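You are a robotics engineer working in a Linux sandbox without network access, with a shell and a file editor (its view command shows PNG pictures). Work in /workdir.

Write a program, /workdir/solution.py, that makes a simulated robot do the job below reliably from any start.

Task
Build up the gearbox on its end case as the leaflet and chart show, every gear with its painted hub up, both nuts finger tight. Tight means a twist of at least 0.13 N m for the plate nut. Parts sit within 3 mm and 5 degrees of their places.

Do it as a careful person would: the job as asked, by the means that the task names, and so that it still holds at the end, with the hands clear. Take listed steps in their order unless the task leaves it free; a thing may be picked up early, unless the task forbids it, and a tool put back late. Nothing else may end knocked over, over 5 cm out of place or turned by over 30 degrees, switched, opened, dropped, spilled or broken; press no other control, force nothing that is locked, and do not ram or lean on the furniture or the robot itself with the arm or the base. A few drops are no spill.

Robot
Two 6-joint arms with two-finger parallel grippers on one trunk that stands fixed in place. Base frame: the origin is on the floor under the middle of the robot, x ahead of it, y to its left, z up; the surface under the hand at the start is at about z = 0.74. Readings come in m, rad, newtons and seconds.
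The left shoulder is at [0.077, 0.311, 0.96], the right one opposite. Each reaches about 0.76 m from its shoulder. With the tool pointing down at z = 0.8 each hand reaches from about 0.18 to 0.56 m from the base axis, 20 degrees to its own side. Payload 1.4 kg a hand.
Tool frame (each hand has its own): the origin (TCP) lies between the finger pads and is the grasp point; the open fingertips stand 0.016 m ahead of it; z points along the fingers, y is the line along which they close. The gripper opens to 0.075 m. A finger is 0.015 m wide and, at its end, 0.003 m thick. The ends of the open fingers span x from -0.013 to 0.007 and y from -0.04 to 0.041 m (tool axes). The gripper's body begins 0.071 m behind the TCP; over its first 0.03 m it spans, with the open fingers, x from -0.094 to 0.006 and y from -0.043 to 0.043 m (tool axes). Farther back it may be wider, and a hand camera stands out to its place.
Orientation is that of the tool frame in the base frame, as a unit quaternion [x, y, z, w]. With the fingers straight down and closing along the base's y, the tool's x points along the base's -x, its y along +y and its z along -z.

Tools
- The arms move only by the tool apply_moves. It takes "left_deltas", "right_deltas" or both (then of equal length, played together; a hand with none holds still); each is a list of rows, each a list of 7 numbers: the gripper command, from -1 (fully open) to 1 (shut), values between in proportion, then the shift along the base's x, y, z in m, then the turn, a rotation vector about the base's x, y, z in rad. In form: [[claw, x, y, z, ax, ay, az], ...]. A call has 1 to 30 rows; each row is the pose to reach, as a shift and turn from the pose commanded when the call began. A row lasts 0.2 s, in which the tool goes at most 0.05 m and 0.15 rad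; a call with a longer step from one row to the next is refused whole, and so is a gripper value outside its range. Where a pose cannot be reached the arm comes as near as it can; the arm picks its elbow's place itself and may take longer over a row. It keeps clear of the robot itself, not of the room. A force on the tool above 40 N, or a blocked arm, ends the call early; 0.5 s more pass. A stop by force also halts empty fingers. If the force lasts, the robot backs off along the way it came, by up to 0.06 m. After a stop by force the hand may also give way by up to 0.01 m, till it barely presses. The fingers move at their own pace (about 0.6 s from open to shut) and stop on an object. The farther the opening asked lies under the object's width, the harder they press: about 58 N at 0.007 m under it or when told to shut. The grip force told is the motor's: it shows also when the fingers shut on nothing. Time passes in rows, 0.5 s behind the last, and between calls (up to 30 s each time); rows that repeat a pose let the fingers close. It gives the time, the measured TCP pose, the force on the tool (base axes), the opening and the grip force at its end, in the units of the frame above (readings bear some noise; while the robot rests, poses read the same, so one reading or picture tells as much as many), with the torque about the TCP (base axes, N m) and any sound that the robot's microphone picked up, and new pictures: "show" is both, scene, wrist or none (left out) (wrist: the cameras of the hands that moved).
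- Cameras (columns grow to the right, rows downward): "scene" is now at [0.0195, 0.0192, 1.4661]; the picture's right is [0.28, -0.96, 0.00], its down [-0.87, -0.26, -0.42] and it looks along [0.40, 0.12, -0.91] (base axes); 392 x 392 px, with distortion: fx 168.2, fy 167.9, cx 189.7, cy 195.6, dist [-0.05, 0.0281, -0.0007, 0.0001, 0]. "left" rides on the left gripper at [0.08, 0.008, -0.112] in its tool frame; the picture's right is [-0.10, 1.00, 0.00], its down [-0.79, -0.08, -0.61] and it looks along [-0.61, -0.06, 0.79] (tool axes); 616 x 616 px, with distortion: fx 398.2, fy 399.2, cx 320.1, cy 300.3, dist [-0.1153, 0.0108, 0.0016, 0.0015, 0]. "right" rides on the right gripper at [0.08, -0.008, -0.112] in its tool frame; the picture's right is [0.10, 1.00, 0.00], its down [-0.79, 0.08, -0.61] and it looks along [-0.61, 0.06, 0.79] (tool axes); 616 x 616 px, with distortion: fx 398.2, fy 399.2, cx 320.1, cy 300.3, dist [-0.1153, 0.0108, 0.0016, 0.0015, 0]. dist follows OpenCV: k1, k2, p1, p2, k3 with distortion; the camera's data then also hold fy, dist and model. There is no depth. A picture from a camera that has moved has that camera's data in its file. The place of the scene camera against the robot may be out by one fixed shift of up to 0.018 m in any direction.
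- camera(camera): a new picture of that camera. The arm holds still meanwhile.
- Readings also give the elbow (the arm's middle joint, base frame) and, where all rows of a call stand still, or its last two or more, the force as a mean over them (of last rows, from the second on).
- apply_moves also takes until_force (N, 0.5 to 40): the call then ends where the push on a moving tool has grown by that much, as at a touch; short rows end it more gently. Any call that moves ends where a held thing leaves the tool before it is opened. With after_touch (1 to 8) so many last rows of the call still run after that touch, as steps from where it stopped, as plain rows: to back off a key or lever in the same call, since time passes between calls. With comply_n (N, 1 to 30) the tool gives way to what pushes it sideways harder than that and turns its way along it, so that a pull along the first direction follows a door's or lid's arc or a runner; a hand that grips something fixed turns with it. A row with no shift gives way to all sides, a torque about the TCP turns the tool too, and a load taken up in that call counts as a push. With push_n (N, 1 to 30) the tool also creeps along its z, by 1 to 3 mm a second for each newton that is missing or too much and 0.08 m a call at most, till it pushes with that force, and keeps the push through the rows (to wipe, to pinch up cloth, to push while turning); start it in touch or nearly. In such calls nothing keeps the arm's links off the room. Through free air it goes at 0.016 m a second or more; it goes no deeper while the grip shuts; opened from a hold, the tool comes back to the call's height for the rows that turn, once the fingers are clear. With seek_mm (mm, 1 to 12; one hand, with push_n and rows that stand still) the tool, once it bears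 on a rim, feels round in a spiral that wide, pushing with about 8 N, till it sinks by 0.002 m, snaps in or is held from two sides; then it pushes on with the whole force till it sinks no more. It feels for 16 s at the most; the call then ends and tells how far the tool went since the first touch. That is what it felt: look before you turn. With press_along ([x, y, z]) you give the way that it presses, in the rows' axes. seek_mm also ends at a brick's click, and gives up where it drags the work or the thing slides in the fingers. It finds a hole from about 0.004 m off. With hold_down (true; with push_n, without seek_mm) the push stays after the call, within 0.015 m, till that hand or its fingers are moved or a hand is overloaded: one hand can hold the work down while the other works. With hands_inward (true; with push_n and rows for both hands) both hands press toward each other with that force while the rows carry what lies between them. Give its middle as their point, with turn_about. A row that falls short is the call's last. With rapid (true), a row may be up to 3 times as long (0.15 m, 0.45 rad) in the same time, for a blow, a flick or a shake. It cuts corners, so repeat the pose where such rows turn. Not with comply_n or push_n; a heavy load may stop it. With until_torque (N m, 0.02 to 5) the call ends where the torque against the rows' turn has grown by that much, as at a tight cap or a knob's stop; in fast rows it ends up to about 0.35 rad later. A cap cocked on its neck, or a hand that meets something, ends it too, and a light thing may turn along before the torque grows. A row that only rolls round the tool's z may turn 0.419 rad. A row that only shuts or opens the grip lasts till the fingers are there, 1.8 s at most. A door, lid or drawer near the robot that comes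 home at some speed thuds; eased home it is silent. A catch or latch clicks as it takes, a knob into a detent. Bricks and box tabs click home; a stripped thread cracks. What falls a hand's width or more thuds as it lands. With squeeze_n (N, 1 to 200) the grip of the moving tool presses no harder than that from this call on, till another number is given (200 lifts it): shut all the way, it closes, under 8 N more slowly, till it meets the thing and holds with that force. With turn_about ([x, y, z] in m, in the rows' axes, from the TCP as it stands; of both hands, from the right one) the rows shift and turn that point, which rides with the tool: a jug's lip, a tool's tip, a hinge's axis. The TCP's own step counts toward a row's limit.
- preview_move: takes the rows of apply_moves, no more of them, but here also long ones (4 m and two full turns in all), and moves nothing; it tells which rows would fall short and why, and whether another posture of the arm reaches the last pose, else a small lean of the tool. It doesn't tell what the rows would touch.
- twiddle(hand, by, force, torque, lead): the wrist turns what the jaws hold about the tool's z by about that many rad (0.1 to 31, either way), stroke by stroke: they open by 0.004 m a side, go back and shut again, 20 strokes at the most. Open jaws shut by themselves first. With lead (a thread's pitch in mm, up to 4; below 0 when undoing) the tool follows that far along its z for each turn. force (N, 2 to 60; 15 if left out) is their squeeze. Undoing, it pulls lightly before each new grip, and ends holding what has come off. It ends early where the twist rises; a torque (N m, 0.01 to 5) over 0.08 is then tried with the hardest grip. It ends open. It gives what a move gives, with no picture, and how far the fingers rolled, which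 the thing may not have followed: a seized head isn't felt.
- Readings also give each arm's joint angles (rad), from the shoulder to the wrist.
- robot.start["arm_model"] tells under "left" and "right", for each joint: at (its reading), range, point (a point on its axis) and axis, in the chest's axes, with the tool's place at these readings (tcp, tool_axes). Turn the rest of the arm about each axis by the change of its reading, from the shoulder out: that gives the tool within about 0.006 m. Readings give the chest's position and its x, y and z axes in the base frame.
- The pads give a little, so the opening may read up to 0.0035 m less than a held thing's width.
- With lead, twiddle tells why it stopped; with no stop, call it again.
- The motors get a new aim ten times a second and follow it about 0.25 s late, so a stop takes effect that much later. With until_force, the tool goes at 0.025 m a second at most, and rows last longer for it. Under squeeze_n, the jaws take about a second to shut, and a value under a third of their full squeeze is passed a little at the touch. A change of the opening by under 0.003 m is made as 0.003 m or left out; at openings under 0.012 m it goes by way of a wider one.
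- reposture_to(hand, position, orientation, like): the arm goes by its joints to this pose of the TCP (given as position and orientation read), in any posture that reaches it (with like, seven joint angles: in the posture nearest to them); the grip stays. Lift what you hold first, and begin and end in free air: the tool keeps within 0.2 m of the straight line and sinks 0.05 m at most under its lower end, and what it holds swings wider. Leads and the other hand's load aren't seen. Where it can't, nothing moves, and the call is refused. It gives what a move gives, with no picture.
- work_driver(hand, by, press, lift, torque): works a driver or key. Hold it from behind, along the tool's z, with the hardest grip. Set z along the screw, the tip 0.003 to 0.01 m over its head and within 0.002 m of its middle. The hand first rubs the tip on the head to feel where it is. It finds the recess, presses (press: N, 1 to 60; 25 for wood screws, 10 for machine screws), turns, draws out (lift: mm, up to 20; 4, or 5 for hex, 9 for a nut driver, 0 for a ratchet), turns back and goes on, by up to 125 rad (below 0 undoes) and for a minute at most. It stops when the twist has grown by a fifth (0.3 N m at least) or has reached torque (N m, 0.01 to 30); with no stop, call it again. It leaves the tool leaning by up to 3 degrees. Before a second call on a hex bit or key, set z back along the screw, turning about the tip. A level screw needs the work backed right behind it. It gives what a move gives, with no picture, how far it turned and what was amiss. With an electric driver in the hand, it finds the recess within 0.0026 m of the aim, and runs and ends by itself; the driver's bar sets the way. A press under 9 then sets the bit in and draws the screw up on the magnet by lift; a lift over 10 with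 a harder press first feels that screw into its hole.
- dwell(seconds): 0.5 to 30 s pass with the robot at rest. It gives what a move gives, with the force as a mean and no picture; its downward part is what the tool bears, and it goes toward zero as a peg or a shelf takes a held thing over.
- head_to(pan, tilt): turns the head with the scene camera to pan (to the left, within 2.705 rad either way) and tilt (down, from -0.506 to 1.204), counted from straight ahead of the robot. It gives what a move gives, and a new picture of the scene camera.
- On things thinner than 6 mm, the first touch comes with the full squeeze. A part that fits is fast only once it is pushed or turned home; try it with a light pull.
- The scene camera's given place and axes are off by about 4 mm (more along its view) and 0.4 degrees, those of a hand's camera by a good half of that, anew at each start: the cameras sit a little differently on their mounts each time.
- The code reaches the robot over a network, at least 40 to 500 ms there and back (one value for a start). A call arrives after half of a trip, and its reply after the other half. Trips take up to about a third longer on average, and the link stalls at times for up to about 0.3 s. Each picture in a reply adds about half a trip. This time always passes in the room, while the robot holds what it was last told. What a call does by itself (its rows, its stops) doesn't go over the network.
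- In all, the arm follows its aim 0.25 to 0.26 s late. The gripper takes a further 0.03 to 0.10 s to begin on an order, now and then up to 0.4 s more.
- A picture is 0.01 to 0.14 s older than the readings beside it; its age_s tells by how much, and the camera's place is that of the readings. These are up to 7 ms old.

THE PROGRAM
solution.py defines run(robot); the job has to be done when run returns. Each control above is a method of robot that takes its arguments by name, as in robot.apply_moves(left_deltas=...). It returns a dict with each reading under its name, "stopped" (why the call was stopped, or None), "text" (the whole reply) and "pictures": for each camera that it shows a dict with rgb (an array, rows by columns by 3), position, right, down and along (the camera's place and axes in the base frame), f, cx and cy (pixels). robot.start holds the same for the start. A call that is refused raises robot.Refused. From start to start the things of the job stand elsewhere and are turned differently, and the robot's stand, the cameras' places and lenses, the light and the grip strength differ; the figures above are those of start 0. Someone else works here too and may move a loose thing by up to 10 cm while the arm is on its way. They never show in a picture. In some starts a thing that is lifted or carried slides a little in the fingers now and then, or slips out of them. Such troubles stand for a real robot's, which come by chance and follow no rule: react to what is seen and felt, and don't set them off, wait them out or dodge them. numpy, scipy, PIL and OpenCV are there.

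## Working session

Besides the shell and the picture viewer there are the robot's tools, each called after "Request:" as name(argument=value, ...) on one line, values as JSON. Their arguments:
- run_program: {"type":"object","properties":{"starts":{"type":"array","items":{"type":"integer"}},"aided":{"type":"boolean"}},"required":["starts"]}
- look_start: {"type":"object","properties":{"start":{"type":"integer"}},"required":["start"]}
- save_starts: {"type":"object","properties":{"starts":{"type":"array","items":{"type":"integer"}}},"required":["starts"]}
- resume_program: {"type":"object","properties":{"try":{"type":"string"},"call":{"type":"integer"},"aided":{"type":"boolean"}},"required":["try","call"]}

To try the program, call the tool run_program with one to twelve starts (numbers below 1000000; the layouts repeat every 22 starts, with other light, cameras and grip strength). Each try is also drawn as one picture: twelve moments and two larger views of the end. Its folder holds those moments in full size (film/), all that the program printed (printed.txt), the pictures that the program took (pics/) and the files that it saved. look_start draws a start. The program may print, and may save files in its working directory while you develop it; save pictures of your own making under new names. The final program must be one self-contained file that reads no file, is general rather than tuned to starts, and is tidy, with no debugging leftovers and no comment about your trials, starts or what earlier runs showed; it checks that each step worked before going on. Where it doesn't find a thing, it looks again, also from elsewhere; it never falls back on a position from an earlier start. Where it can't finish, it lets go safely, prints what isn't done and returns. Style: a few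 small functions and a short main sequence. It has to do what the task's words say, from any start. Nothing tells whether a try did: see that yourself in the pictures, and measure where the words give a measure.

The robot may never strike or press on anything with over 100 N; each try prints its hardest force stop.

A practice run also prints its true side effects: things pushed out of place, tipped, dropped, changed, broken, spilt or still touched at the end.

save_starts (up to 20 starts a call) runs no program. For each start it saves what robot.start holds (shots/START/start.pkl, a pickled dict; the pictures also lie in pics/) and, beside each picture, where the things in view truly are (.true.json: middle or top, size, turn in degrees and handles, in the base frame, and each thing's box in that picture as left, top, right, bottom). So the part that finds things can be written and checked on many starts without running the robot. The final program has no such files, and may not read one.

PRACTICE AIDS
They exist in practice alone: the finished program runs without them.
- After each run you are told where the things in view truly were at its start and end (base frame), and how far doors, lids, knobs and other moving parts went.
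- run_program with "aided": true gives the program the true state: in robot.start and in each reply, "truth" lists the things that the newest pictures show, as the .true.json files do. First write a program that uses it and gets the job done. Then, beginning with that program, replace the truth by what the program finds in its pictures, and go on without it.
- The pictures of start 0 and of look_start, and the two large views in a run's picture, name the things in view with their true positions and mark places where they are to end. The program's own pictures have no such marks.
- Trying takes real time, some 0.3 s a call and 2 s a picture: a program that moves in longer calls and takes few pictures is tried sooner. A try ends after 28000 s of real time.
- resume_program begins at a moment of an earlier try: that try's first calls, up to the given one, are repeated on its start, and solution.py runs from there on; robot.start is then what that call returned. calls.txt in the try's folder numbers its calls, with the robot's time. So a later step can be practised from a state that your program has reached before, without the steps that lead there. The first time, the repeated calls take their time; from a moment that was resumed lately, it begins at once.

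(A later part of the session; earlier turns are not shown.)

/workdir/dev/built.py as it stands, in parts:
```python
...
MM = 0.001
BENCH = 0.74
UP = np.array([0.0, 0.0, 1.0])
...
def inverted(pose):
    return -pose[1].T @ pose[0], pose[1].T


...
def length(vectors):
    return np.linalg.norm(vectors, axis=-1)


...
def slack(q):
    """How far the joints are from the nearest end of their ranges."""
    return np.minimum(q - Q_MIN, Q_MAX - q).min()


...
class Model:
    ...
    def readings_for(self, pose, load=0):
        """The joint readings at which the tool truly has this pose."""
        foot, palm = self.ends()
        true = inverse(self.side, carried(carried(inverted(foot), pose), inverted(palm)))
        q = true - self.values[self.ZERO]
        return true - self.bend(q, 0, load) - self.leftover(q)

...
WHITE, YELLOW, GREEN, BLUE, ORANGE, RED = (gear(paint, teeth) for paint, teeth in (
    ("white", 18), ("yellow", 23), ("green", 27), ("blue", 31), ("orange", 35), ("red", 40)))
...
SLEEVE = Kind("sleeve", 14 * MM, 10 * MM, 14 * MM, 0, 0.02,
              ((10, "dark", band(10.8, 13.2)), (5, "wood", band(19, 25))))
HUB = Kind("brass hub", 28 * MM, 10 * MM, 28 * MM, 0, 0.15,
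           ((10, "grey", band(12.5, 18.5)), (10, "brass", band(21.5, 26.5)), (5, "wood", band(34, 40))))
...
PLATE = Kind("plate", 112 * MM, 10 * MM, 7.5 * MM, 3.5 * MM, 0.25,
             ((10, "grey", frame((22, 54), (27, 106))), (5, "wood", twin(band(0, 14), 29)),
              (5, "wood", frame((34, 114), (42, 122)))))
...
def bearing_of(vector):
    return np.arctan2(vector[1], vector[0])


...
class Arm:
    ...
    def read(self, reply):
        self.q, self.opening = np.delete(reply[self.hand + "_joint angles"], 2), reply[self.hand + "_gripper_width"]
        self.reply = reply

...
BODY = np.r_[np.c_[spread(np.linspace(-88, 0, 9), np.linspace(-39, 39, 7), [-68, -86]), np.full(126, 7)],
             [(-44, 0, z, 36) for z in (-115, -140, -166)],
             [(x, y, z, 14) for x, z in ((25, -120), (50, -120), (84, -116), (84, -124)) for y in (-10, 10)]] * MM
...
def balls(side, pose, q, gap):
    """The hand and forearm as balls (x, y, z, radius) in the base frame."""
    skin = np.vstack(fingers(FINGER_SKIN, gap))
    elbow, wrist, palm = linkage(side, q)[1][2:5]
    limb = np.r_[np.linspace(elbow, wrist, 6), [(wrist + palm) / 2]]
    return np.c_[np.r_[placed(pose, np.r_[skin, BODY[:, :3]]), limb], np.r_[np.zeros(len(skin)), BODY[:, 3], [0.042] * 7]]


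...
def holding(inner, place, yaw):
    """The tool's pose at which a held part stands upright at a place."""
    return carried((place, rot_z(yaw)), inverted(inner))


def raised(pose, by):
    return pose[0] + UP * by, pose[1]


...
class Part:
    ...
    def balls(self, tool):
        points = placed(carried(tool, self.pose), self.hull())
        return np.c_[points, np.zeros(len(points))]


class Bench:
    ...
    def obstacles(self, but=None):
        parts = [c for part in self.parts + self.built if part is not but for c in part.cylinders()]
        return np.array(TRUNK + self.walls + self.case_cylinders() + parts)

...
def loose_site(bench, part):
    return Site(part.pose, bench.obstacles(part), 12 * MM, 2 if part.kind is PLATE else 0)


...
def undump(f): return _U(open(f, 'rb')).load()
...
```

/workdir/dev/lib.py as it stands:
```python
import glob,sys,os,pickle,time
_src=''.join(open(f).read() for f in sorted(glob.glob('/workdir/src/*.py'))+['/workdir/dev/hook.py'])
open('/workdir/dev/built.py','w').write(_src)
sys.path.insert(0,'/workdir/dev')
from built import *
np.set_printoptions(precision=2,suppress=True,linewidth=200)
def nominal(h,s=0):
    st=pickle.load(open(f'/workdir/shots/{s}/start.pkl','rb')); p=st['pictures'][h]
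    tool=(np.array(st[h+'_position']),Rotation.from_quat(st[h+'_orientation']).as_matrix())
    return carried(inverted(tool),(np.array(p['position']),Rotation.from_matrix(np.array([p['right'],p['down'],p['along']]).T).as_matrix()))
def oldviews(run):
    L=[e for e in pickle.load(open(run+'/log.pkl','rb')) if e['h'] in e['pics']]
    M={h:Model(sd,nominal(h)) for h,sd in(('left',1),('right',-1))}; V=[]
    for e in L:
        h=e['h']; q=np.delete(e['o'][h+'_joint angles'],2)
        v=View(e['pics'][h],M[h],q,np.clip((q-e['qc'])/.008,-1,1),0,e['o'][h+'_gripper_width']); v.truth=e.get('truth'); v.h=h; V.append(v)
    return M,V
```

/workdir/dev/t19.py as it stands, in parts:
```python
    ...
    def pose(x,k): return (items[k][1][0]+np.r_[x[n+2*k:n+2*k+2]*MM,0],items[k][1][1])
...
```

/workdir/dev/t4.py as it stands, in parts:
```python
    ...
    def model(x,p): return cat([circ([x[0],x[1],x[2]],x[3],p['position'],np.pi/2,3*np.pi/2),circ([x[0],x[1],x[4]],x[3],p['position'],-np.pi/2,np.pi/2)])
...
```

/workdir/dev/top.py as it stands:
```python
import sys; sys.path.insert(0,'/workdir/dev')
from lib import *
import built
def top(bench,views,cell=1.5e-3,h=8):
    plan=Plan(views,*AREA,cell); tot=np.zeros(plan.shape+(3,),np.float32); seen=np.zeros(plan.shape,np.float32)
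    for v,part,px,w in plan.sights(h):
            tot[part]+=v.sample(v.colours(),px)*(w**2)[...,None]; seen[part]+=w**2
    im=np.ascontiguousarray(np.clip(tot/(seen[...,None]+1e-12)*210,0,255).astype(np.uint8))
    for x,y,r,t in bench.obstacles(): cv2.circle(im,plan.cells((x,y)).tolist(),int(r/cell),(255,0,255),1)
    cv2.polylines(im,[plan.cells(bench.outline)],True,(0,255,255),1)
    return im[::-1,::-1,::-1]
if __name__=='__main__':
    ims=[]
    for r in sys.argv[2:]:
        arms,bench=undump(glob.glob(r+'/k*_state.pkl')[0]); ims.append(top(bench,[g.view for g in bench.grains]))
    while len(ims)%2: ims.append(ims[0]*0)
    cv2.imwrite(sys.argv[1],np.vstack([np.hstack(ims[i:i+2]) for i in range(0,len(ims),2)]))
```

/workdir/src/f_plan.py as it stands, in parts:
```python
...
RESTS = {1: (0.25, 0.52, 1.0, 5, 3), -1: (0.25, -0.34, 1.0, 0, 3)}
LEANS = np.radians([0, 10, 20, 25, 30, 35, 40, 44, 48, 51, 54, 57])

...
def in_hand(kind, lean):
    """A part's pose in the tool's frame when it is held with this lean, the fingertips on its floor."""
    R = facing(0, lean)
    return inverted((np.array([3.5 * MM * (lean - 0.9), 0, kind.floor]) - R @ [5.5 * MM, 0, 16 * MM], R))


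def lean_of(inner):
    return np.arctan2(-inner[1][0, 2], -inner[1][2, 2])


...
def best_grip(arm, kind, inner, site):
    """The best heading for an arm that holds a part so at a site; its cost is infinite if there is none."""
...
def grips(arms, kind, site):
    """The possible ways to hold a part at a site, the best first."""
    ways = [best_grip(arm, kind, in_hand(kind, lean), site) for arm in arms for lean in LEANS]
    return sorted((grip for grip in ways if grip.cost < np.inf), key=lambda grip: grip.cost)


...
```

```bash
cd /workdir; python - <<'E'
p='src/f_plan.py'; s=open(p).read()
s=s.replace("LEANS = np.radians([0,","LEANS = np.radians([-20, -10, 0,")
s=s.replace('''    return inverted((np.array([3.5 * MM * (lean - 0.9), 0, kind.floor]) - R @ [5.5 * MM, 0, 16 * MM], R))''','''    corner = np.array([3.5 * (lean - 0.9), 0, max(0, -9.5 * lean)]) * MM + UP * kind.floor
    return inverted((corner - R @ [5.5 * MM, 0, 16 * MM], R))''')
open(p,'w').write(s)
E
cat > dev/t30.py <<'E'
import sys; sys.path.insert(0,'/workdir/dev')
from lib import *
for r in sys.argv[1:]:
    arms,bench=undump(f'/workdir/dev/st/{r}.pkl'); out=[]
    for p in bench.parts:
        d=[length((p.pose[0]-a.model.shoulder)[:2]) for a in arms]; site=loose_site(bench,p)
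        if p.kind is not PLATE and best_grip(arms[np.argmin(d)],p.kind,in_hand(p.kind,np.radians(np.interp(min(d),(.4,.6,.66),(20,35,48)))),site).cost<1.5: continue
        G=grips(arms,p.kind,site)
        if len(G)<3 or G[0].cost>1.6: out.append('%s %s%s r%.0f/%.0f n=%d %s'%(p.kind.name[:6],(p.pose[0][:2]*1e3).round().astype(int),' yaw %.0f'%np.degrees(bearing_of(p.pose[1][:,0])) if p.kind is PLATE else '',d[0]*1e3,d[1]*1e3,len(G),'%s%.0f@%.0f c%.1f'%(G[0].arm.hand[0],np.degrees(lean_of(G[0].inner)),np.degrees(G[0].yaw),G[0].cost) if G else '!!!'))
    print(r,(bench.case[0][:2]*1e3).round(),' | '.join(out),flush=True)
E
cat > dev/par.sh <<'E'
#!/bin/bash
cd /workdir; python $1 0 1 2 3 4 5 6 7 8 9 > /tmp/a.txt 2>&1 & sleep 2; python $1 10 11 12 13 14 15 16 17 18 19 > /tmp/b.txt 2>&1; wait; cat /tmp/a.txt /tmp/b.txt
E
chmod +x dev/par.sh; time dev/par.sh dev/t30.py
```

```text
0 [404. 210.] 
1 [494. 111.] 
2 [491.  50.] nut [ 704 -547] r1064/690 n=2 r51@-21 c1.2
3 [496. 124.] plate [625 -71] yaw -36 r676/610 n=0 !!!
4 [438. 209.] 
5 [491. 164.] 
6 [406. 213.] 
7 [500. 164.] plate [589 -71] yaw -90 r646/576 n=3 r48@90 c2.0 | brass  [710  98] r681/763 n=0 !!!
8 [496.  15.] nut [726 -94] r774/697 n=2 r51@17 c1.4
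9 [493. 104.] plate [636 -65] yaw -18 r682/622 n=0 !!!
10 [406. 203.] 
11 [508.  65.] 
12 [490. 172.] nut [708 -47] r735/695 n=2 r51@21 c1.7
13 [503. 196.] red ge [685 641] r712/1130 n=0 !!!
14 [505. 123.] nut [ 748 -467] r1030/708 n=0 !!!
15 [385. 217.] sleeve [223 195] r194/521 n=2 l-20@-70 c1.9
16 [389. 215.] sleeve [219 -43] r378/302 n=2 r-20@66 c2.1
17 [450. 209.] 
18 [503. 149.] sleeve [685  42] r676/713 n=0 !!!
19 [412. 203.] 
real	0m9.937s
user	0m13.224s
sys	0m0.284s
```

```bash
cd /workdir; cat > dev/t31.py <<'E'
import sys; sys.path.insert(0,'/workdir/dev')
from lib import *
def detail(B,O):
    beside, above = cdist(B[:, :2], O[:, :2]) - O[:, 2], B[:, 2:3] - BENCH - O[:, 3]
    room = np.hypot(np.maximum(beside, 0), np.maximum(above, 0)) + np.minimum(np.maximum(beside, above), 0)-B[:,3:4]
    i,j=np.unravel_index(room.argmin(),room.shape); fl=np.where(B[:,3]>0,B[:,2]-BENCH-B[:,3],1)
    return (room[i,j],len(B)-i,(O[j]*1e3).round()) if room[i,j]<fl.min() else (fl.min(),len(B)-fl.argmin(),'bench')
for r,kind,at in ((7,HUB,(.71,.098)),(18,SLEEVE,(.685,.042)),(13,RED,(.685,.641)),(3,PLATE,(.625,-.07)),(9,PLATE,(.636,-.065))):
    arms,bench=undump(f'/workdir/dev/st/{r}.pkl'); p=min((p for p in bench.parts if p.kind is kind),key=lambda p:length(p.pose[0][:2]-at))
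    O=bench.obstacles(p)
    for short,up,across in ((0,0,0),(5,3,0))+(((0,0,1),) if kind is PLATE else ()):
        res=[]
        for arm in arms:
            for lean in np.radians(np.arange(20,60,1.5)):
                P,R=inverted(in_hand(kind,lean)); inner=inverted((P+np.array([-short,0,up])*MM,R))
                yaws=bearing_of(p.pose[0]-arm.model.shoulder)+np.radians(np.arange(-60,61,3))
                if kind is PLATE: yaws=bearing_of(p.pose[1][:,0])+np.array([0,np.pi])+across*np.pi/2
                for yaw in yaws:
                    pose=holding(inner,p.pose[0],yaw); q=arm.model.readings_for(pose)
                    if min(slack(q),slack(arm.model.readings_for(raised(pose,.04))))>0.03: res.append((*detail(balls(arm.side,pose,q,68*MM if across else 2*kind.neck+12*MM),O),arm.hand,round(np.degrees(lean),1),round(np.degrees(yaw))))
        res.sort(key=lambda t:-t[0])
        print(r,kind.name,short,across,len(res),[('%.1f'%(t[0]*1e3),*t[1:]) for t in res[:2]])
print(len(BODY),BODY[126:]*1e3)
E
python dev/t31.py; python dev/top.py pics/m.png runs/019_start3 runs/019_start9 runs/019_start7 runs/020_start18 2>&1 | tail -3
```

```text
7 brass hub 0 0 179 [('4.8', np.int64(11), array([520., 164.,  40.,  21.]), 'left', np.float64(47.0), -29), ('3.2', np.int64(9), array([569., 202.,   9.,  13.]), 'left', np.float64(51.5), -44)]
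7 brass hub 5 0 203 [('8.7', np.int64(11), array([569., 187.,   9.,  13.]), 'left', np.float64(47.0), -35), ('7.3', np.int64(9), array([569., 217.,   9.,  13.]), 'left', np.float64(51.5), -47)]
18 sleeve 0 0 235 [('1.5', np.int64(11), array([522., 111.,  40.,  21.]), 'left', np.float64(45.5), -28), ('1.5', np.int64(11), array([521.,  74.,  40.,  21.]), 'left', np.float64(45.5), -25)]
18 sleeve 5 0 273 [('8.4', np.int64(11), array([521.,  74.,  40.,  21.]), 'left', np.float64(44.0), -22), ('4.5', np.int64(11), array([522., 111.,  40.,  21.]), 'left', np.float64(45.5), -37)]
13 red gear 0 0 32 [('4.7', np.int64(11), 'bench', 'left', np.float64(56.0), 20), ('4.7', np.int64(11), 'bench', 'left', np.float64(56.0), 23)]
13 red gear 5 0 50 [('11.7', np.int64(11), 'bench', 'left', np.float64(54.5), 20), ('11.7', np.int64(11), 'bench', 'left', np.float64(54.5), 23)]
3 plate 0 0 18 [('-16.9', np.int64(8), array([499.,  32.,  11., 143.]), 'left', np.float64(44.0), -36), ('-17.9', np.int64(8), array([499.,  32.,  11., 143.]), 'left', np.float64(45.5), -36)]
3 plate 5 0 18 [('-21.7', np.int64(8), array([499.,  32.,  11., 143.]), 'left', np.float64(44.0), -36), ('-22.1', np.int64(8), array([499.,  32.,  11., 143.]), 'left', np.float64(56.0), -36)]
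3 plate 0 1 18 [('49.4', np.int64(283), array([565.,   6.,   9.,  13.]), 'right', np.float64(33.5), 54), ('48.5', np.int64(11), array([ 538., -244.,   28.,   10.]), 'right', np.float64(35.0), 54)]
9 plate 0 0 22 [('-3.6', np.int64(8), array([492.,  12.,  11., 143.]), 'right', np.float64(39.5), -18), ('-4.3', np.int64(8), array([492.,  12.,  11., 143.]), 'right', np.float64(41.0), -18)]
9 plate 5 0 23 [('-5.6', np.int64(8), array([492.,  12.,  11., 143.]), 'right', np.float64(39.5), -18), ('-6.0', np.int64(8), array([492.,  12.,  11., 143.]), 'right', np.float64(41.0), -18)]
9 plate 0 1 10 [('26.0', np.int64(11), 'bench', 'right', np.float64(45.5), 72), ('22.1', np.int64(11), 'bench', 'right', np.float64(47.0), 72)]
137 [[ -44.    0. -115.   36.]
 [ -44.    0. -140.   36.]
 [ -44.    0. -166.   36.]
 [  25.  -10. -120.   14.]
 [  25.   10. -120.   14.]
 [  50.  -10. -120.   14.]
 [  50.   10. -120.   14.]
 [  84.  -10. -116.   14.]
 [  84.   10. -116.   14.]
 [  84.  -10. -124.   14.]
 [  84.   10. -124.   14.]]
```

View /workdir/pics/m.png

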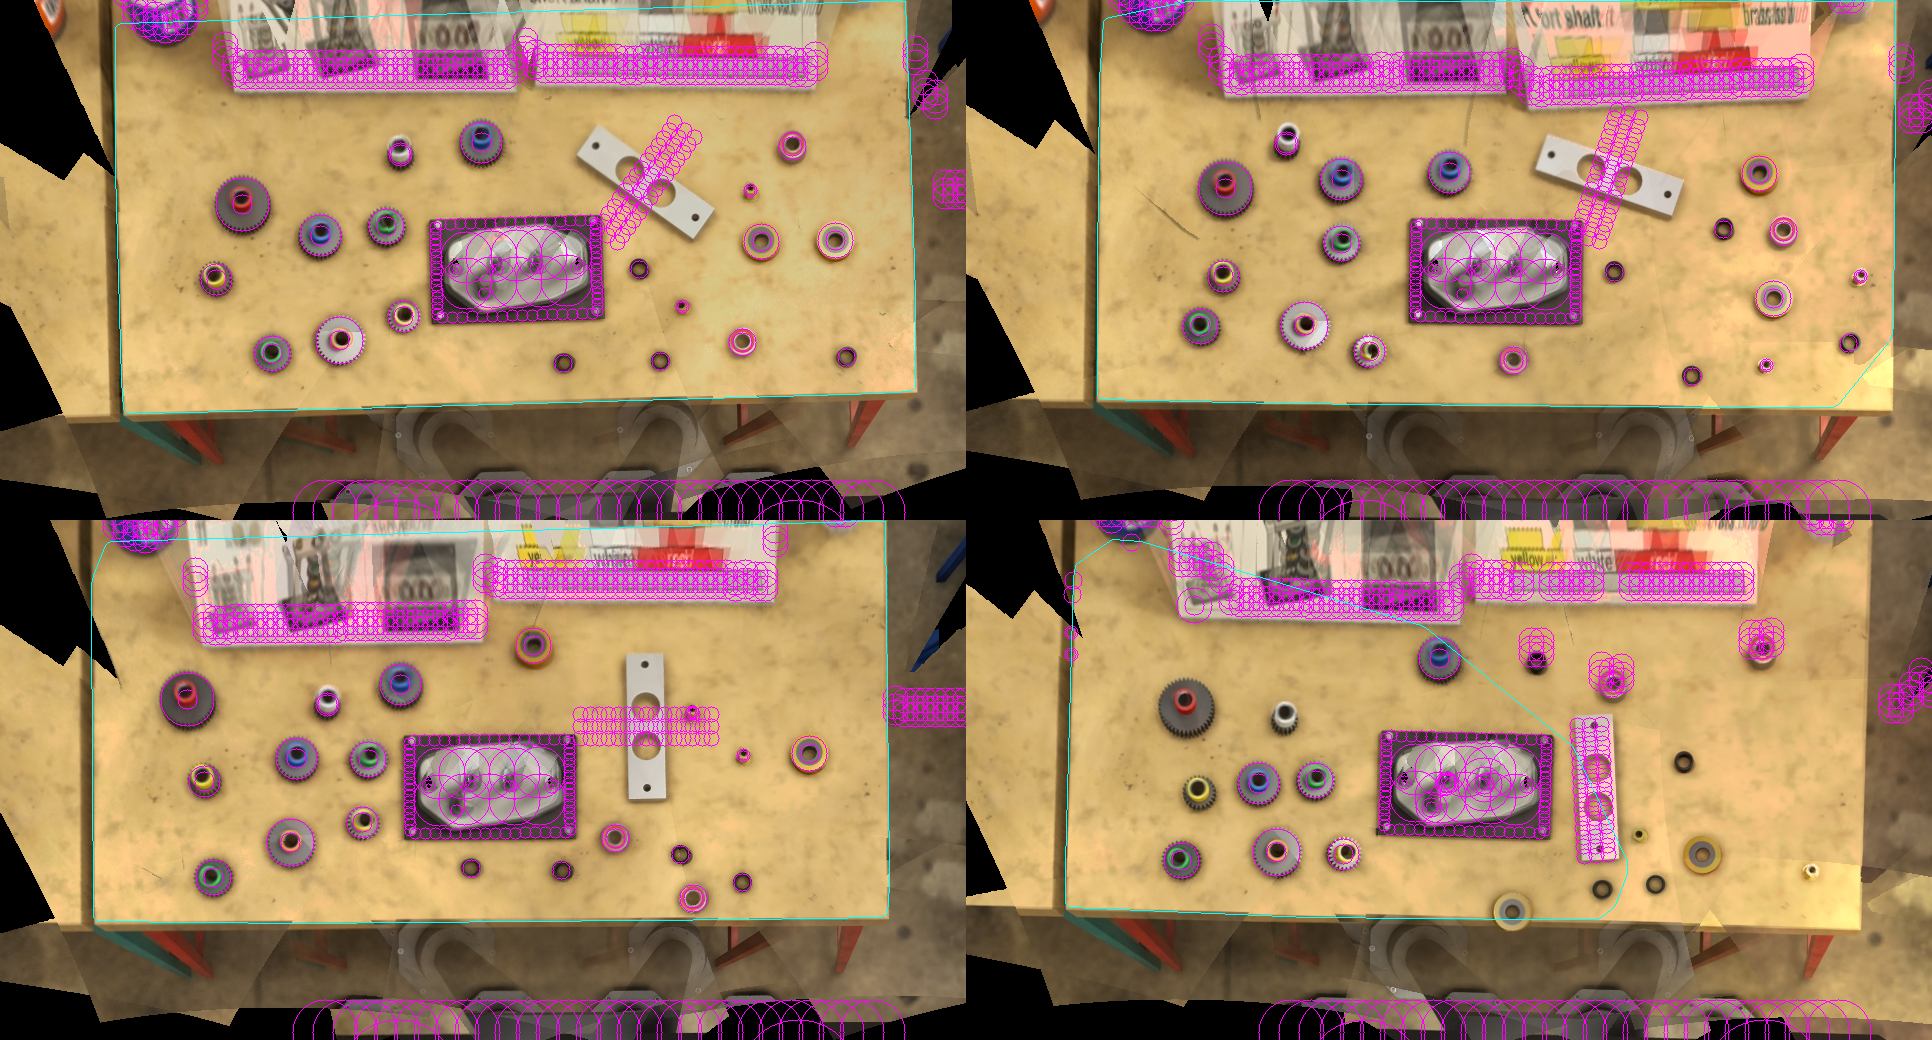

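```bash
cd /workdir && wc -l src/*.py && cat src/a_base.py src/b_model.py src/c_view.py
```

```text
  134 src/a_base.py
   66 src/b_model.py
  263 src/c_view.py
  314 src/d_find.py
  143 src/e_arm.py
  135 src/f_plan.py
  143 src/g_bench.py
  167 src/h_work.py
  185 src/i_build.py
 1550 total
"""Builds the gearbox on its end case, level by level, with two soft arms and their hand cameras."""
from collections import Counter, namedtuple
from dataclasses import dataclass
from itertools import combinations, product

import cv2
import numpy as np
from scipy.linalg import block_diag
from scipy.spatial.distance import cdist
from scipy.spatial.transform import Rotation

MM = 0.001
BENCH = 0.74
UP = np.array([0.0, 0.0, 1.0])


class Trouble(Exception):
    """A step could not be done."""


# ---------------------------------------------------------------- geometry

def rot_x(a):
    c, s = np.cos(a), np.sin(a)
    return np.array([[1, 0, 0], [0, c, -s], [0, s, c]])


def rot_y(a):
    c, s = np.cos(a), np.sin(a)
    return np.array([[c, 0, s], [0, 1, 0], [-s, 0, c]])


def rot_z(a):
    c, s = np.cos(a), np.sin(a)
    return np.array([[c, -s, 0], [s, c, 0], [0, 0, 1]])


def turn(vector):
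    return cv2.Rodrigues(np.array(vector, float))[0]


def turn_between(R, R0):
    return Rotation.from_matrix(R @ R0.T).as_rotvec()


def shifted(pose, by):
    return pose[0] + by[:3], turn(by[3:]) @ pose[1]


def difference(pose, pose0):
    return np.r_[pose[0] - pose0[0], turn_between(pose[1], pose0[1])]


def carried(pose, inner):
    """The pose `inner`, given in the frame of `pose`, in the frame that `pose` is given in."""
    return pose[0] + pose[1] @ inner[0], pose[1] @ inner[1]


def inverted(pose):
    return -pose[1].T @ pose[0], pose[1].T


def placed(pose, points):
    return points @ pose[1].T + pose[0]


def facing(yaw, lean):
    """Tool axes with the jaws level: fingers down, leaning by `lean` toward the heading `yaw`."""
    return rot_z(yaw) @ rot_y(np.pi - lean)


def spread(*axes):
    """All combinations of the given coordinates, one to a row."""
    return np.stack(np.meshgrid(*axes, indexing="ij"), -1).reshape(-1, len(axes))


def length(vectors):
    return np.linalg.norm(vectors, axis=-1)


def jacobian(f, x, step=1e-5):
    y = f(x)
    return y, np.column_stack([(f(x + d) - y) / step for d in np.eye(len(x)) * step])


# ---------------------------------------------------------------- the arm's linkage

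Q_MIN = np.array([-2.55, -1.50, 0.42, -1.50, 0.25, -2.02])
Q_MAX = np.array([2.98, 2.02, 3.02, 1.50, 2.90, 2.02])
SHOULDER = np.array([0.06, 0.30, 0.96])
REACH_OUT, UPPER_ARM, FOREARM, WRIST = 0.02, 0.264, np.array([-0.06, 0, 0.245]), 0.074
HAND = np.array([0.044, 0, 0.1663])


def linkage(side, q):
    """Tool pose, and each joint's point and axis, at the joint angles q (side: 1 left, -1 right)."""
    R = rot_z(-side * q[0])
    points, axes = [SHOULDER * [1, side, 1]], [-side * UP]
    points.append(points[0] + R[:, 0] * REACH_OUT)
    for angle, link in zip(q[1:4], (UP * UPPER_ARM, FOREARM, UP * WRIST)):
        axes.append(R[:, 1])
        R = R @ rot_y(angle)
        points.append(points[-1] + R @ link)
    axes.append(-side * R[:, 0])
    R = R @ rot_x(-side * (q[4] - np.pi / 2)) @ rot_z(-side * q[5])
    return (points[-1] + R @ HAND, R), np.array(points + points[-1:]), np.array(axes + [-side * R[:, 2]])


def forward(side, q):
    return linkage(side, q)[0]


def slack(q):
    """How far the joints are from the nearest end of their ranges."""
    return np.minimum(q - Q_MIN, Q_MAX - q).min()


def inverse(side, pose):
    """Joint angles for a tool pose; beyond the arm's length, those of the stretched arm."""
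    w = pose[0] - pose[1] @ HAND - SHOULDER * [1, side, 1]
    swing = np.arctan2(w[1], w[0])
    M = rot_z(-swing) @ pose[1]
    dip, bend = np.arctan2(M[0, 2], M[2, 2]) % (2 * np.pi), np.arcsin(np.clip(-M[1, 2], -1, 1))
    N = (rot_y(dip) @ rot_x(bend)).T @ M
    r, h = np.hypot(w[0], w[1]) - REACH_OUT - WRIST * np.sin(dip), w[2] - WRIST * np.cos(dip)
    fore = np.linalg.norm(FOREARM)
    cosine = np.clip((r * r + h * h - UPPER_ARM ** 2 - fore ** 2) / (2 * UPPER_ARM * fore), -1, 0.99)
    fold = np.arccos(cosine)
    lift = np.arctan2(r, h) - np.arctan2(fore * np.sin(fold), UPPER_ARM + fore * cosine)
    elbow = fold - np.arctan2(FOREARM[0], FOREARM[2])
    return np.array([-side * swing, lift, elbow, dip - lift - elbow, np.pi / 2 - side * bend,
                     -side * np.arctan2(N[1, 0], N[0, 0])])


def twists(points, axes, at):
    """Shift of the point `at` and turn, per radian about each axis."""
    return np.r_[np.cross(axes, at - points).T, axes.T]


class Model:
    """Where an arm's tool and camera truly are for given joint readings; learnt from the pictures."""

    ZERO, SAG, PLAY, BASE, PALM = (slice(a, a + 6) for a in range(0, 30, 6))
    DOUBT = np.r_[25, 10, 10, 50, 50, 50, 0.1, 1, 1, 6, 6, 0.1, 3, 1, 1, 2, 3, 2,
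                  4, 4, 4, 12, 20, 0.1, 1, 1, 1, 4, 4, 4] * MM
    SCATTER = np.array([1.2, 0.7, 0.7, 1.5, 1.5, 1.8]) * MM

    def __init__(self, side, mount):
        self.side, self.mount, self.shoulder = side, mount, SHOULDER * [1, side, 1]
        self.values = np.zeros(30)
        self.doubt()

    def doubt(self):
        self.mean, self.weight, self.leftovers = np.zeros(30), np.diag(self.DOUBT ** -2.0), np.zeros((0, 12))

    def ends(self):
        """How the arm's foot and its palm sit, against the drawing."""
        foot = carried(shifted((self.shoulder, np.eye(3)), self.values[self.BASE]), (-self.shoulder, np.eye(3)))
        return foot, shifted((np.zeros(3), np.eye(3)), self.values[self.PALM])

    def torques(self, q, load):
        tool, points, axes = linkage(self.side, q)
        masses = np.array([0, 1.4, 1.0, 0.4, 0.4, 0.7, load])
        centres = np.array([points[0], points[1:3].mean(0), points[2:4].mean(0), points[3], points[4],
                            points[4] + 0.07 * tool[1][:, 2], tool[0]])
        moments = [masses[j:] @ (centres[j:] - points[j]) for j in range(6)]
        return (axes * np.cross(moments, -9.8 * UP)).sum(1)

    def leftover(self, q):
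        """What the model left unexplained in the latest pictures taken near this posture."""
        seen, extras = self.leftovers[:, :6], self.leftovers[:, 6:]
        near = 0.8 * np.exp(-np.sum((q - seen) ** 2, 1) / 0.25)
        return near * np.cumprod(1 - near) / (1 - near) @ extras

    def bend(self, q, play, load):
        v = self.values
        return v[self.ZERO] + v[self.SAG] * self.torques(q, load) + v[self.PLAY] * play

    def tool(self, q, play=0, load=0):
        foot, palm = self.ends()
        return carried(carried(foot, forward(self.side, q + self.bend(q, play, load) + self.leftover(q))), palm)

    def readings_for(self, pose, load=0):
        """The joint readings at which the tool truly has this pose."""
        foot, palm = self.ends()
        true = inverse(self.side, carried(carried(inverted(foot), pose), inverted(palm)))
        q = true - self.values[self.ZERO]
        return true - self.bend(q, 0, load) - self.leftover(q)

    def camera(self, q, play, load, extra):
        """The camera's pose, and how it moves with each of the model's values."""
        foot, palm = self.ends()
        tool, points, axes = linkage(self.side, q + self.bend(q, play, load) + extra)
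        tool, shifts = carried(carried(foot, tool), palm), np.eye(6)[:, :3]
        pose = carried(tool, self.mount)
        joints = twists(placed(foot, points), axes @ foot[1].T, pose[0])
        rigid = [np.c_[shifts @ R, twists(pivot, R.T, pose[0])] for pivot, R in ((self.shoulder, np.eye(3)), tool)]
        return pose, np.hstack([joints, joints * self.torques(q, load), joints * play] + rigid)


# ---------------------------------------------------------------- pictures

FINGER = np.array([[7, 0, 16], [7, 3, 16], [-4, 0, 16], [-4, 3, 16], [7, 0, -50], [7, 24, -50],
                   [-45, 0, -18], [-70, 0, -28], [-94, 0, -45], [-94, 22, -50]]) * MM
FINGERTIP = np.array([[5.1, 0.5, 15.7], [5.1, 2.8, 15.7], [-4.4, 0.3, 15.7], [6.6, 10, -15], [-30, 2, -5]]) * MM
FULL_OPENING, PALM_ROW = 0.075, 415
BENCH_TINT = np.array([1.0, 0.84, 0.53], np.float32)


def fingers(points, opening):
    """Points of one finger (across, outward, along) on both fingers, in the tool's frame."""
    return [(points + [0, opening / 2, 0]) * [1, way, 1] for way in (-1, 1)]


class View:
    """A hand camera's picture with the camera's pose."""

    def __init__(self, picture, model, q, play, load, opening):
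        self.rgb, self.model, self.state = picture["rgb"], model, (q, play, load)
        self.focal, self.centre = np.array([picture["f"], picture["fy"]]), np.array([picture["cx"], picture["cy"]])
        self.lens, self.extra = np.array(picture["dist"], float), model.leftover(q)
        self.update()
        self.clear = np.ones(self.rgb.shape[:2], np.uint8)
        for finger in fingers(FINGER, opening + (6 * MM if load else 0)):
            self.hide(placed(self.tool(), finger))
        self.clear[PALM_ROW:] = 0
        self.clear = cv2.erode(self.clear, np.ones((7, 7)), borderValue=0)
        self.white = self.find_white()

    def find_white(self):
        """How bright each channel is, judged by the bench top; red and green may be burnt out on most of it."""
        pixels = spread(np.arange(0, self.rgb.shape[1], 4), np.arange(0, PALM_ROW, 4))
        x, y, _ = self.on_bench(self.rays(pixels)).T
        rgb = self.rgb[pixels[:, 1], pixels[:, 0]][(abs(x - 0.5) < 0.25) & (abs(y - 0.17) < 0.52)] + 1.0
        red, green, blue = rgb.T
        wood = rgb[(abs(green / red - 0.88) < 0.15) & (abs(blue / green - 0.64) < 0.12) & (red > 110)]
        if len(wood) < 120:
            return np.full(3, 215.0)
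        dimmest = wood[wood[:, 0] <= max(250, np.percentile(wood[:, 0], 3))]
        return np.median(dimmest / dimmest[:, 2:], 0) * np.median(wood[:, 2]) / BENCH_TINT

    def update(self):
        self.pose, self.slopes = self.model.camera(*self.state, self.extra)

    def tool(self):
        return carried(self.pose, inverted(self.model.mount))

    def project(self, points):
        inner = (points - self.pose[0]) @ self.pose[1]
        x, y = np.clip(inner[:, :2] / np.maximum(inner[:, 2:], 1e-4), -1.3, 1.3).T
        (k1, k2, p1, p2), r2 = self.lens[:4], x * x + y * y
        scale = 1 + r2 * (k1 + k2 * r2) + 2 * p1 * y + 2 * p2 * x
        return np.c_[x * scale + p2 * r2, y * scale + p1 * r2] * self.focal + self.centre

    def rays(self, pixels):
        """Lines of sight in the camera's frame."""
        flat = ((pixels - self.centre) / self.focal).reshape(-1, 1, 2)
        flat = cv2.undistortPointsIter(flat, np.eye(3), self.lens, None, None, (3, 30, 1e-8))
        return np.c_[flat[:, 0], np.ones(len(flat))]

    def on_bench(self, rays):
        way = rays @ self.pose[1].T
        return self.pose[0] + way * (self.pose[0][2] - BENCH) / np.maximum(-way[:, 2:], 1e-3)

    def sample(self, image, pixels):
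        pixels = pixels.astype(np.float32)
        return cv2.remap(image, pixels[..., 0], pixels[..., 1], cv2.INTER_LINEAR)

    def hide(self, points):
        """Marks what lies behind a convex thing as not seen."""
        if ((points - self.pose[0]) @ self.pose[1][:, 2] > 0.02).all():
            cv2.fillConvexPoly(self.clear, cv2.convexHull(self.project(points).astype(np.int32)), 0)

    def sees(self, points):
        return self.sample(self.clear, self.project(points)[None])[0] > 0

    def colours(self):
        """The picture in even light; what is burnt out but not white is taken to be the bench top."""
        colours = cv2.transform(np.float32(self.rgb), np.diag(1 / self.white))
        burnt = (self.rgb[..., 0] > 250) & (self.rgb[..., 2] < 220)
        wood = colours[burnt, 2:] * BENCH_TINT / BENCH_TINT[2]
        colours[burnt] = np.maximum(colours[burnt], wood * (self.rgb[burnt] > 250))
        return colours

    def contrasts(self, paint):
        """The picture in which to look for edges: those of paint show best without light and shade."""
        colours = cv2.transform(np.float32(self.rgb), np.diag(1 / self.white))
        return colours - colours.mean(2, keepdims=True) if paint else np.sqrt(colours)

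    def footprint(self):
        """Corners of the box round the part of the bench that is seen well."""
        eye, last = self.pose[0], self.rgb.shape[1] - 1
        reach = self.on_bench(self.rays(spread(np.linspace(0, last, 9), np.linspace(0, PALM_ROW, 5))))[:, :2] - eye[:2]
        reach *= np.minimum(1, 2.1 * (eye[2] - BENCH) / length(reach))[:, None]
        return eye[:2] + reach.min(0), eye[:2] + reach.max(0)

    def from_above(self, corner, shape, cell, height=0.0):
        """The pixel under each cell of a level grid (rows along x, columns along y), worked out for every fourth."""
        x, y = (corner[k] + cell * np.arange(-2.5, shape[k] + 6, 4) for k in (0, 1))
        pixels = self.project(spread(x, y, [BENCH + height])).reshape(len(x), len(y), 2).astype(np.float32)
        return cv2.resize(pixels, None, fx=4, fy=4)[4:4 + shape[0], 4:4 + shape[1]]


def fingertip_shift(views):
    """How far the open fingertips lie from where the camera's given place puts them, in the tool's axes."""
    view, half = views[0], 16
    dark = -np.percentile([v.rgb.mean(2) for v in views], 70, axis=0).astype(np.float32)
    tips, found = [], []
    for finger in fingers(FINGERTIP, FULL_OPENING):
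        outline = view.project(placed(view.tool(), finger))
        drawn = np.zeros(np.array(dark.shape) * 4, np.float32)
        cv2.fillConvexPoly(drawn, cv2.convexHull(np.rint(outline * 4 + 1.5).astype(np.int32)), 1)
        drawn = cv2.GaussianBlur(cv2.resize(drawn, dark.shape[::-1], interpolation=cv2.INTER_AREA), (0, 0), 1.0)
        x, y = outline[0].astype(int)
        scores = cv2.matchTemplate(dark[y - 2 * half:y + 2 * half, x - 2 * half:x + 2 * half],
                                   drawn[y - half:y + half, x - half:x + half], cv2.TM_CCOEFF_NORMED)
        tips.append(finger[0])
        found.append(outline[0] + peak(scores)[0][::-1] - half)
    seen, slopes = jacobian(lambda d: view.project(placed(view.tool(), tips + d)).ravel(), np.zeros(3))
    return np.linalg.lstsq(slopes, np.ravel(found) - seen, rcond=None)[0]


def woodiness(colours):
    """From 0 to 1: how much a colour is like the bench top's, in light or shade."""
    r, g, b = cv2.split(np.log(colours / BENCH_TINT + 0.02))
    return np.exp(-sum(np.square(off * off) for off in ((r - g) / 0.16, (g - b - 0.02) / 0.22, (g + 0.1) / 0.55)))


# ---------------------------------------------------------------- the map of the bench top's grain

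class Grain:
    """The fine pattern of the bench top as one view shows it, on a level grid."""

    def __init__(self, view, cell):
        low, high = view.footprint()
        self.view, self.cell, self.first = view, cell, np.floor(low / cell).astype(int)
        pixels = view.from_above(self.first * cell, ((high - low) / cell).astype(int) + 2, cell)
        colours = view.sample(cv2.GaussianBlur(view.colours(), (0, 0), 0.7), pixels)
        bare = ((woodiness(colours) > 0.3) & (view.sample(view.clear, pixels) > 0)).astype(np.uint8)
        bare = cv2.morphologyEx(bare, cv2.MORPH_CLOSE, disc(2 * MM / cell))
        self.bare = cv2.erode(bare, disc(8 * MM / cell), borderValue=0)
        grey = np.log((colours[..., 1] + colours[..., 2]) / 2 + 0.02) * self.bare
        fine, coarse = (cv2.GaussianBlur(grey, (0, 0), s) / (cv2.GaussianBlur(np.float32(self.bare), (0, 0), s) + 1e-4)
                        for s in (1.0, 6.0))
        pattern = (fine - coarse) * self.bare
        self.image = pattern / (0.02 + cv2.GaussianBlur(pattern * pattern, (0, 0), 4.0) / 0.02)

    def window(self, image, first, size):
        """A square of the grid, with zeros where it lies outside this view's part."""
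        row, column = first - self.first
        shift = np.float32([[1, 0, -column], [0, 1, -row]])
        return cv2.warpAffine(image, shift, (size, size), flags=cv2.INTER_NEAREST)

    def rays(self, cells):
        return placed(inverted(self.view.pose), np.c_[cells * self.cell, np.full(len(cells), BENCH)])

    def match(self, other, within, size=40):
        """The places that both views show, as a list of none or one link."""
        reach, pairs = int(within / self.cell) + 1, []
        low = np.maximum(self.first, other.first - reach)
        high = np.minimum(self.first + self.bare.shape, other.first + other.bare.shape + reach) - size
        for first in spread(*(np.arange(a, b, size * 2 // 3) for a, b in zip(low, high))):
            if self.window(self.bare, first, size).mean() < 0.5 or other.window(other.bare, first, size).mean() < 0.4:
                continue
            scores = cv2.matchTemplate(other.window(other.image, first - reach, size + 2 * reach),
                                       self.window(self.image, first, size), cv2.TM_CCORR_NORMED)
            at, score = peak(scores)
            if score > 0.45 and 0 < at.min() and at.max() < 2 * reach:
                pairs.append([first + (size - 1) / 2, first + (size - 1) / 2 + at - reach])
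        if len(pairs) < 6:
            return []
        here, there = np.array(pairs).transpose(1, 0, 2)
        good = cv2.estimateAffine2D(here.copy(), there.copy(), ransacReprojThreshold=1.0 + reach / 20)[1].ravel() > 0
        return [(self.view, self.rays(here[good]), other.view, other.rays(there[good]))] if good.sum() >= 6 else []


def disc(radius):
    return cv2.getStructuringElement(cv2.MORPH_ELLIPSE, (2 * int(round(radius)) + 1,) * 2)


def peak(scores):
    """Row and column of the highest score, between cells, and that score."""
    at = np.array(np.unravel_index(np.argmax(scores), scores.shape))
    top, fine = scores[tuple(at)], at.astype(float)
    for axis, step in enumerate(np.eye(2, dtype=int)):
        if 0 < at[axis] < scores.shape[axis] - 1:
            before, after = scores[tuple(at - step)], scores[tuple(at + step)]
            fine[axis] += (before - after) / (2 * (before - 2 * top + after) - 1e-9)
    return fine, top


def bench_spots(view, rays):
    """Where rays meet the bench, how that moves with the camera's shift and turn, and how far off it is."""
    spots = view.on_bench(rays)
    way = spots - view.pose[0]
    shift = np.eye(3)[:2] - way[:, :2, None] / way[:, 2, None, None] * UP
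    return spots[:, :2], np.concatenate([shift, np.cross(way[:, None], shift)], 2), length(way)


def adjust(views, links, rounds, slack):
    """Fits the views' poses and their arms' models so that linked landmarks meet; other views stay put."""
    models = list({id(v.model): v.model for v in views}.values())
    owns = {id(m): np.arange(30) + 30 * k for k, m in enumerate(models)}
    owns.update({id(v): np.arange(6) + 30 * len(models) + 6 * k for k, v in enumerate(views)})
    prior = block_diag(*[m.weight for m in models], *[np.diag(Model.SCATTER ** -2.0)] * len(views))
    x = np.concatenate([m.values for m in models] + [v.extra for v in views])
    mean = np.concatenate([m.mean for m in models] + [np.zeros(6)] * len(views))
    for k in range(rounds):
        H, g = prior.copy(), prior @ (x - mean)
        for a, rays_a, b, rays_b in links:
            (spots_a, slopes_a, far_a), (spots_b, slopes_b, far_b) = bench_spots(a, rays_a), bench_spots(b, rays_b)
            miss, sigma = spots_a - spots_b, np.hypot(far_a, far_b) / 500 + 0.3 * MM
            weight = 1 / np.hypot(sigma, length(miss) / max(1.0, slack * 0.5 ** k))
            D = np.concatenate([slopes_a, -slopes_b], 2)
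            # Misses count in proportion to the cameras' height, or the whole map would shrink.
            D[:, :, [2, 8]] -= miss[:, :, None] / (a.pose[0][2] + b.pose[0][2] - 2 * BENCH)
            D = (D * weight[:, None, None]).reshape(-1, 12)
            chain = np.zeros((12, len(x)))
            for view, rows in ((a, chain[:6]), (b, chain[6:])):
                if id(view) in owns:
                    rows[:, owns[id(view.model)]], rows[:, owns[id(view)]] = view.slopes, view.slopes[:, :6]
            H += chain.T @ (D.T @ D) @ chain
            g += chain.T @ (D.T @ (miss * weight[:, None]).ravel())
        x = x - np.linalg.solve(H, g)
        for model in models:
            model.values = x[owns[id(model)]]
        for view in views:
            view.extra = x[owns[id(view)]]
            view.update()
    doubt = np.linalg.inv(H)
    for model in models:
        model.mean, model.weight = model.values, np.linalg.inv(doubt[np.ix_(owns[id(model)], owns[id(model)])])
    for view in views:
        view.model.leftovers = np.vstack([np.r_[view.state[0], view.extra], view.model.leftovers])


def calibrate(views):
    """Learns both arms' true poses from views that overlap; gives the views' grain, to be the map."""
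    models = list({id(v.model): v.model for v in views}.values())
    for model in models:
        model.mount = model.mount[0] - fingertip_shift([v for v in views if v.model is model]), model.mount[1]
    for cell, within in ((2.0, 60), (1.6, 12), (1.2, 4)):
        for view in views:
            view.update()
        pairs = combinations([Grain(view, cell * MM) for view in views], 2)
        links = [link for a, b in pairs for link in a.match(b, within * MM)]
        for model in models:
            model.doubt()
        adjust(views, links, 10, within)
    return [Grain(view, cell * MM) for view in views]


def locate(view, grains):
    """Refines a new view's pose, and with it the arm's model, against the map."""
    grain, size = Grain(view, grains[0].cell), 400
    first = grain.first + np.array(grain.bare.shape) // 2 - size // 2
    own = grain.window(grain.bare, first, size)
    best = sorted(grains, key=lambda g: np.count_nonzero(g.window(g.bare, first, size) & own))[-5:]
    links = [link for other in best for link in grain.match(other, 6 * MM)]
    adjust([view], links, 6, 6)
    return sum(len(link[1]) for link in links)
```

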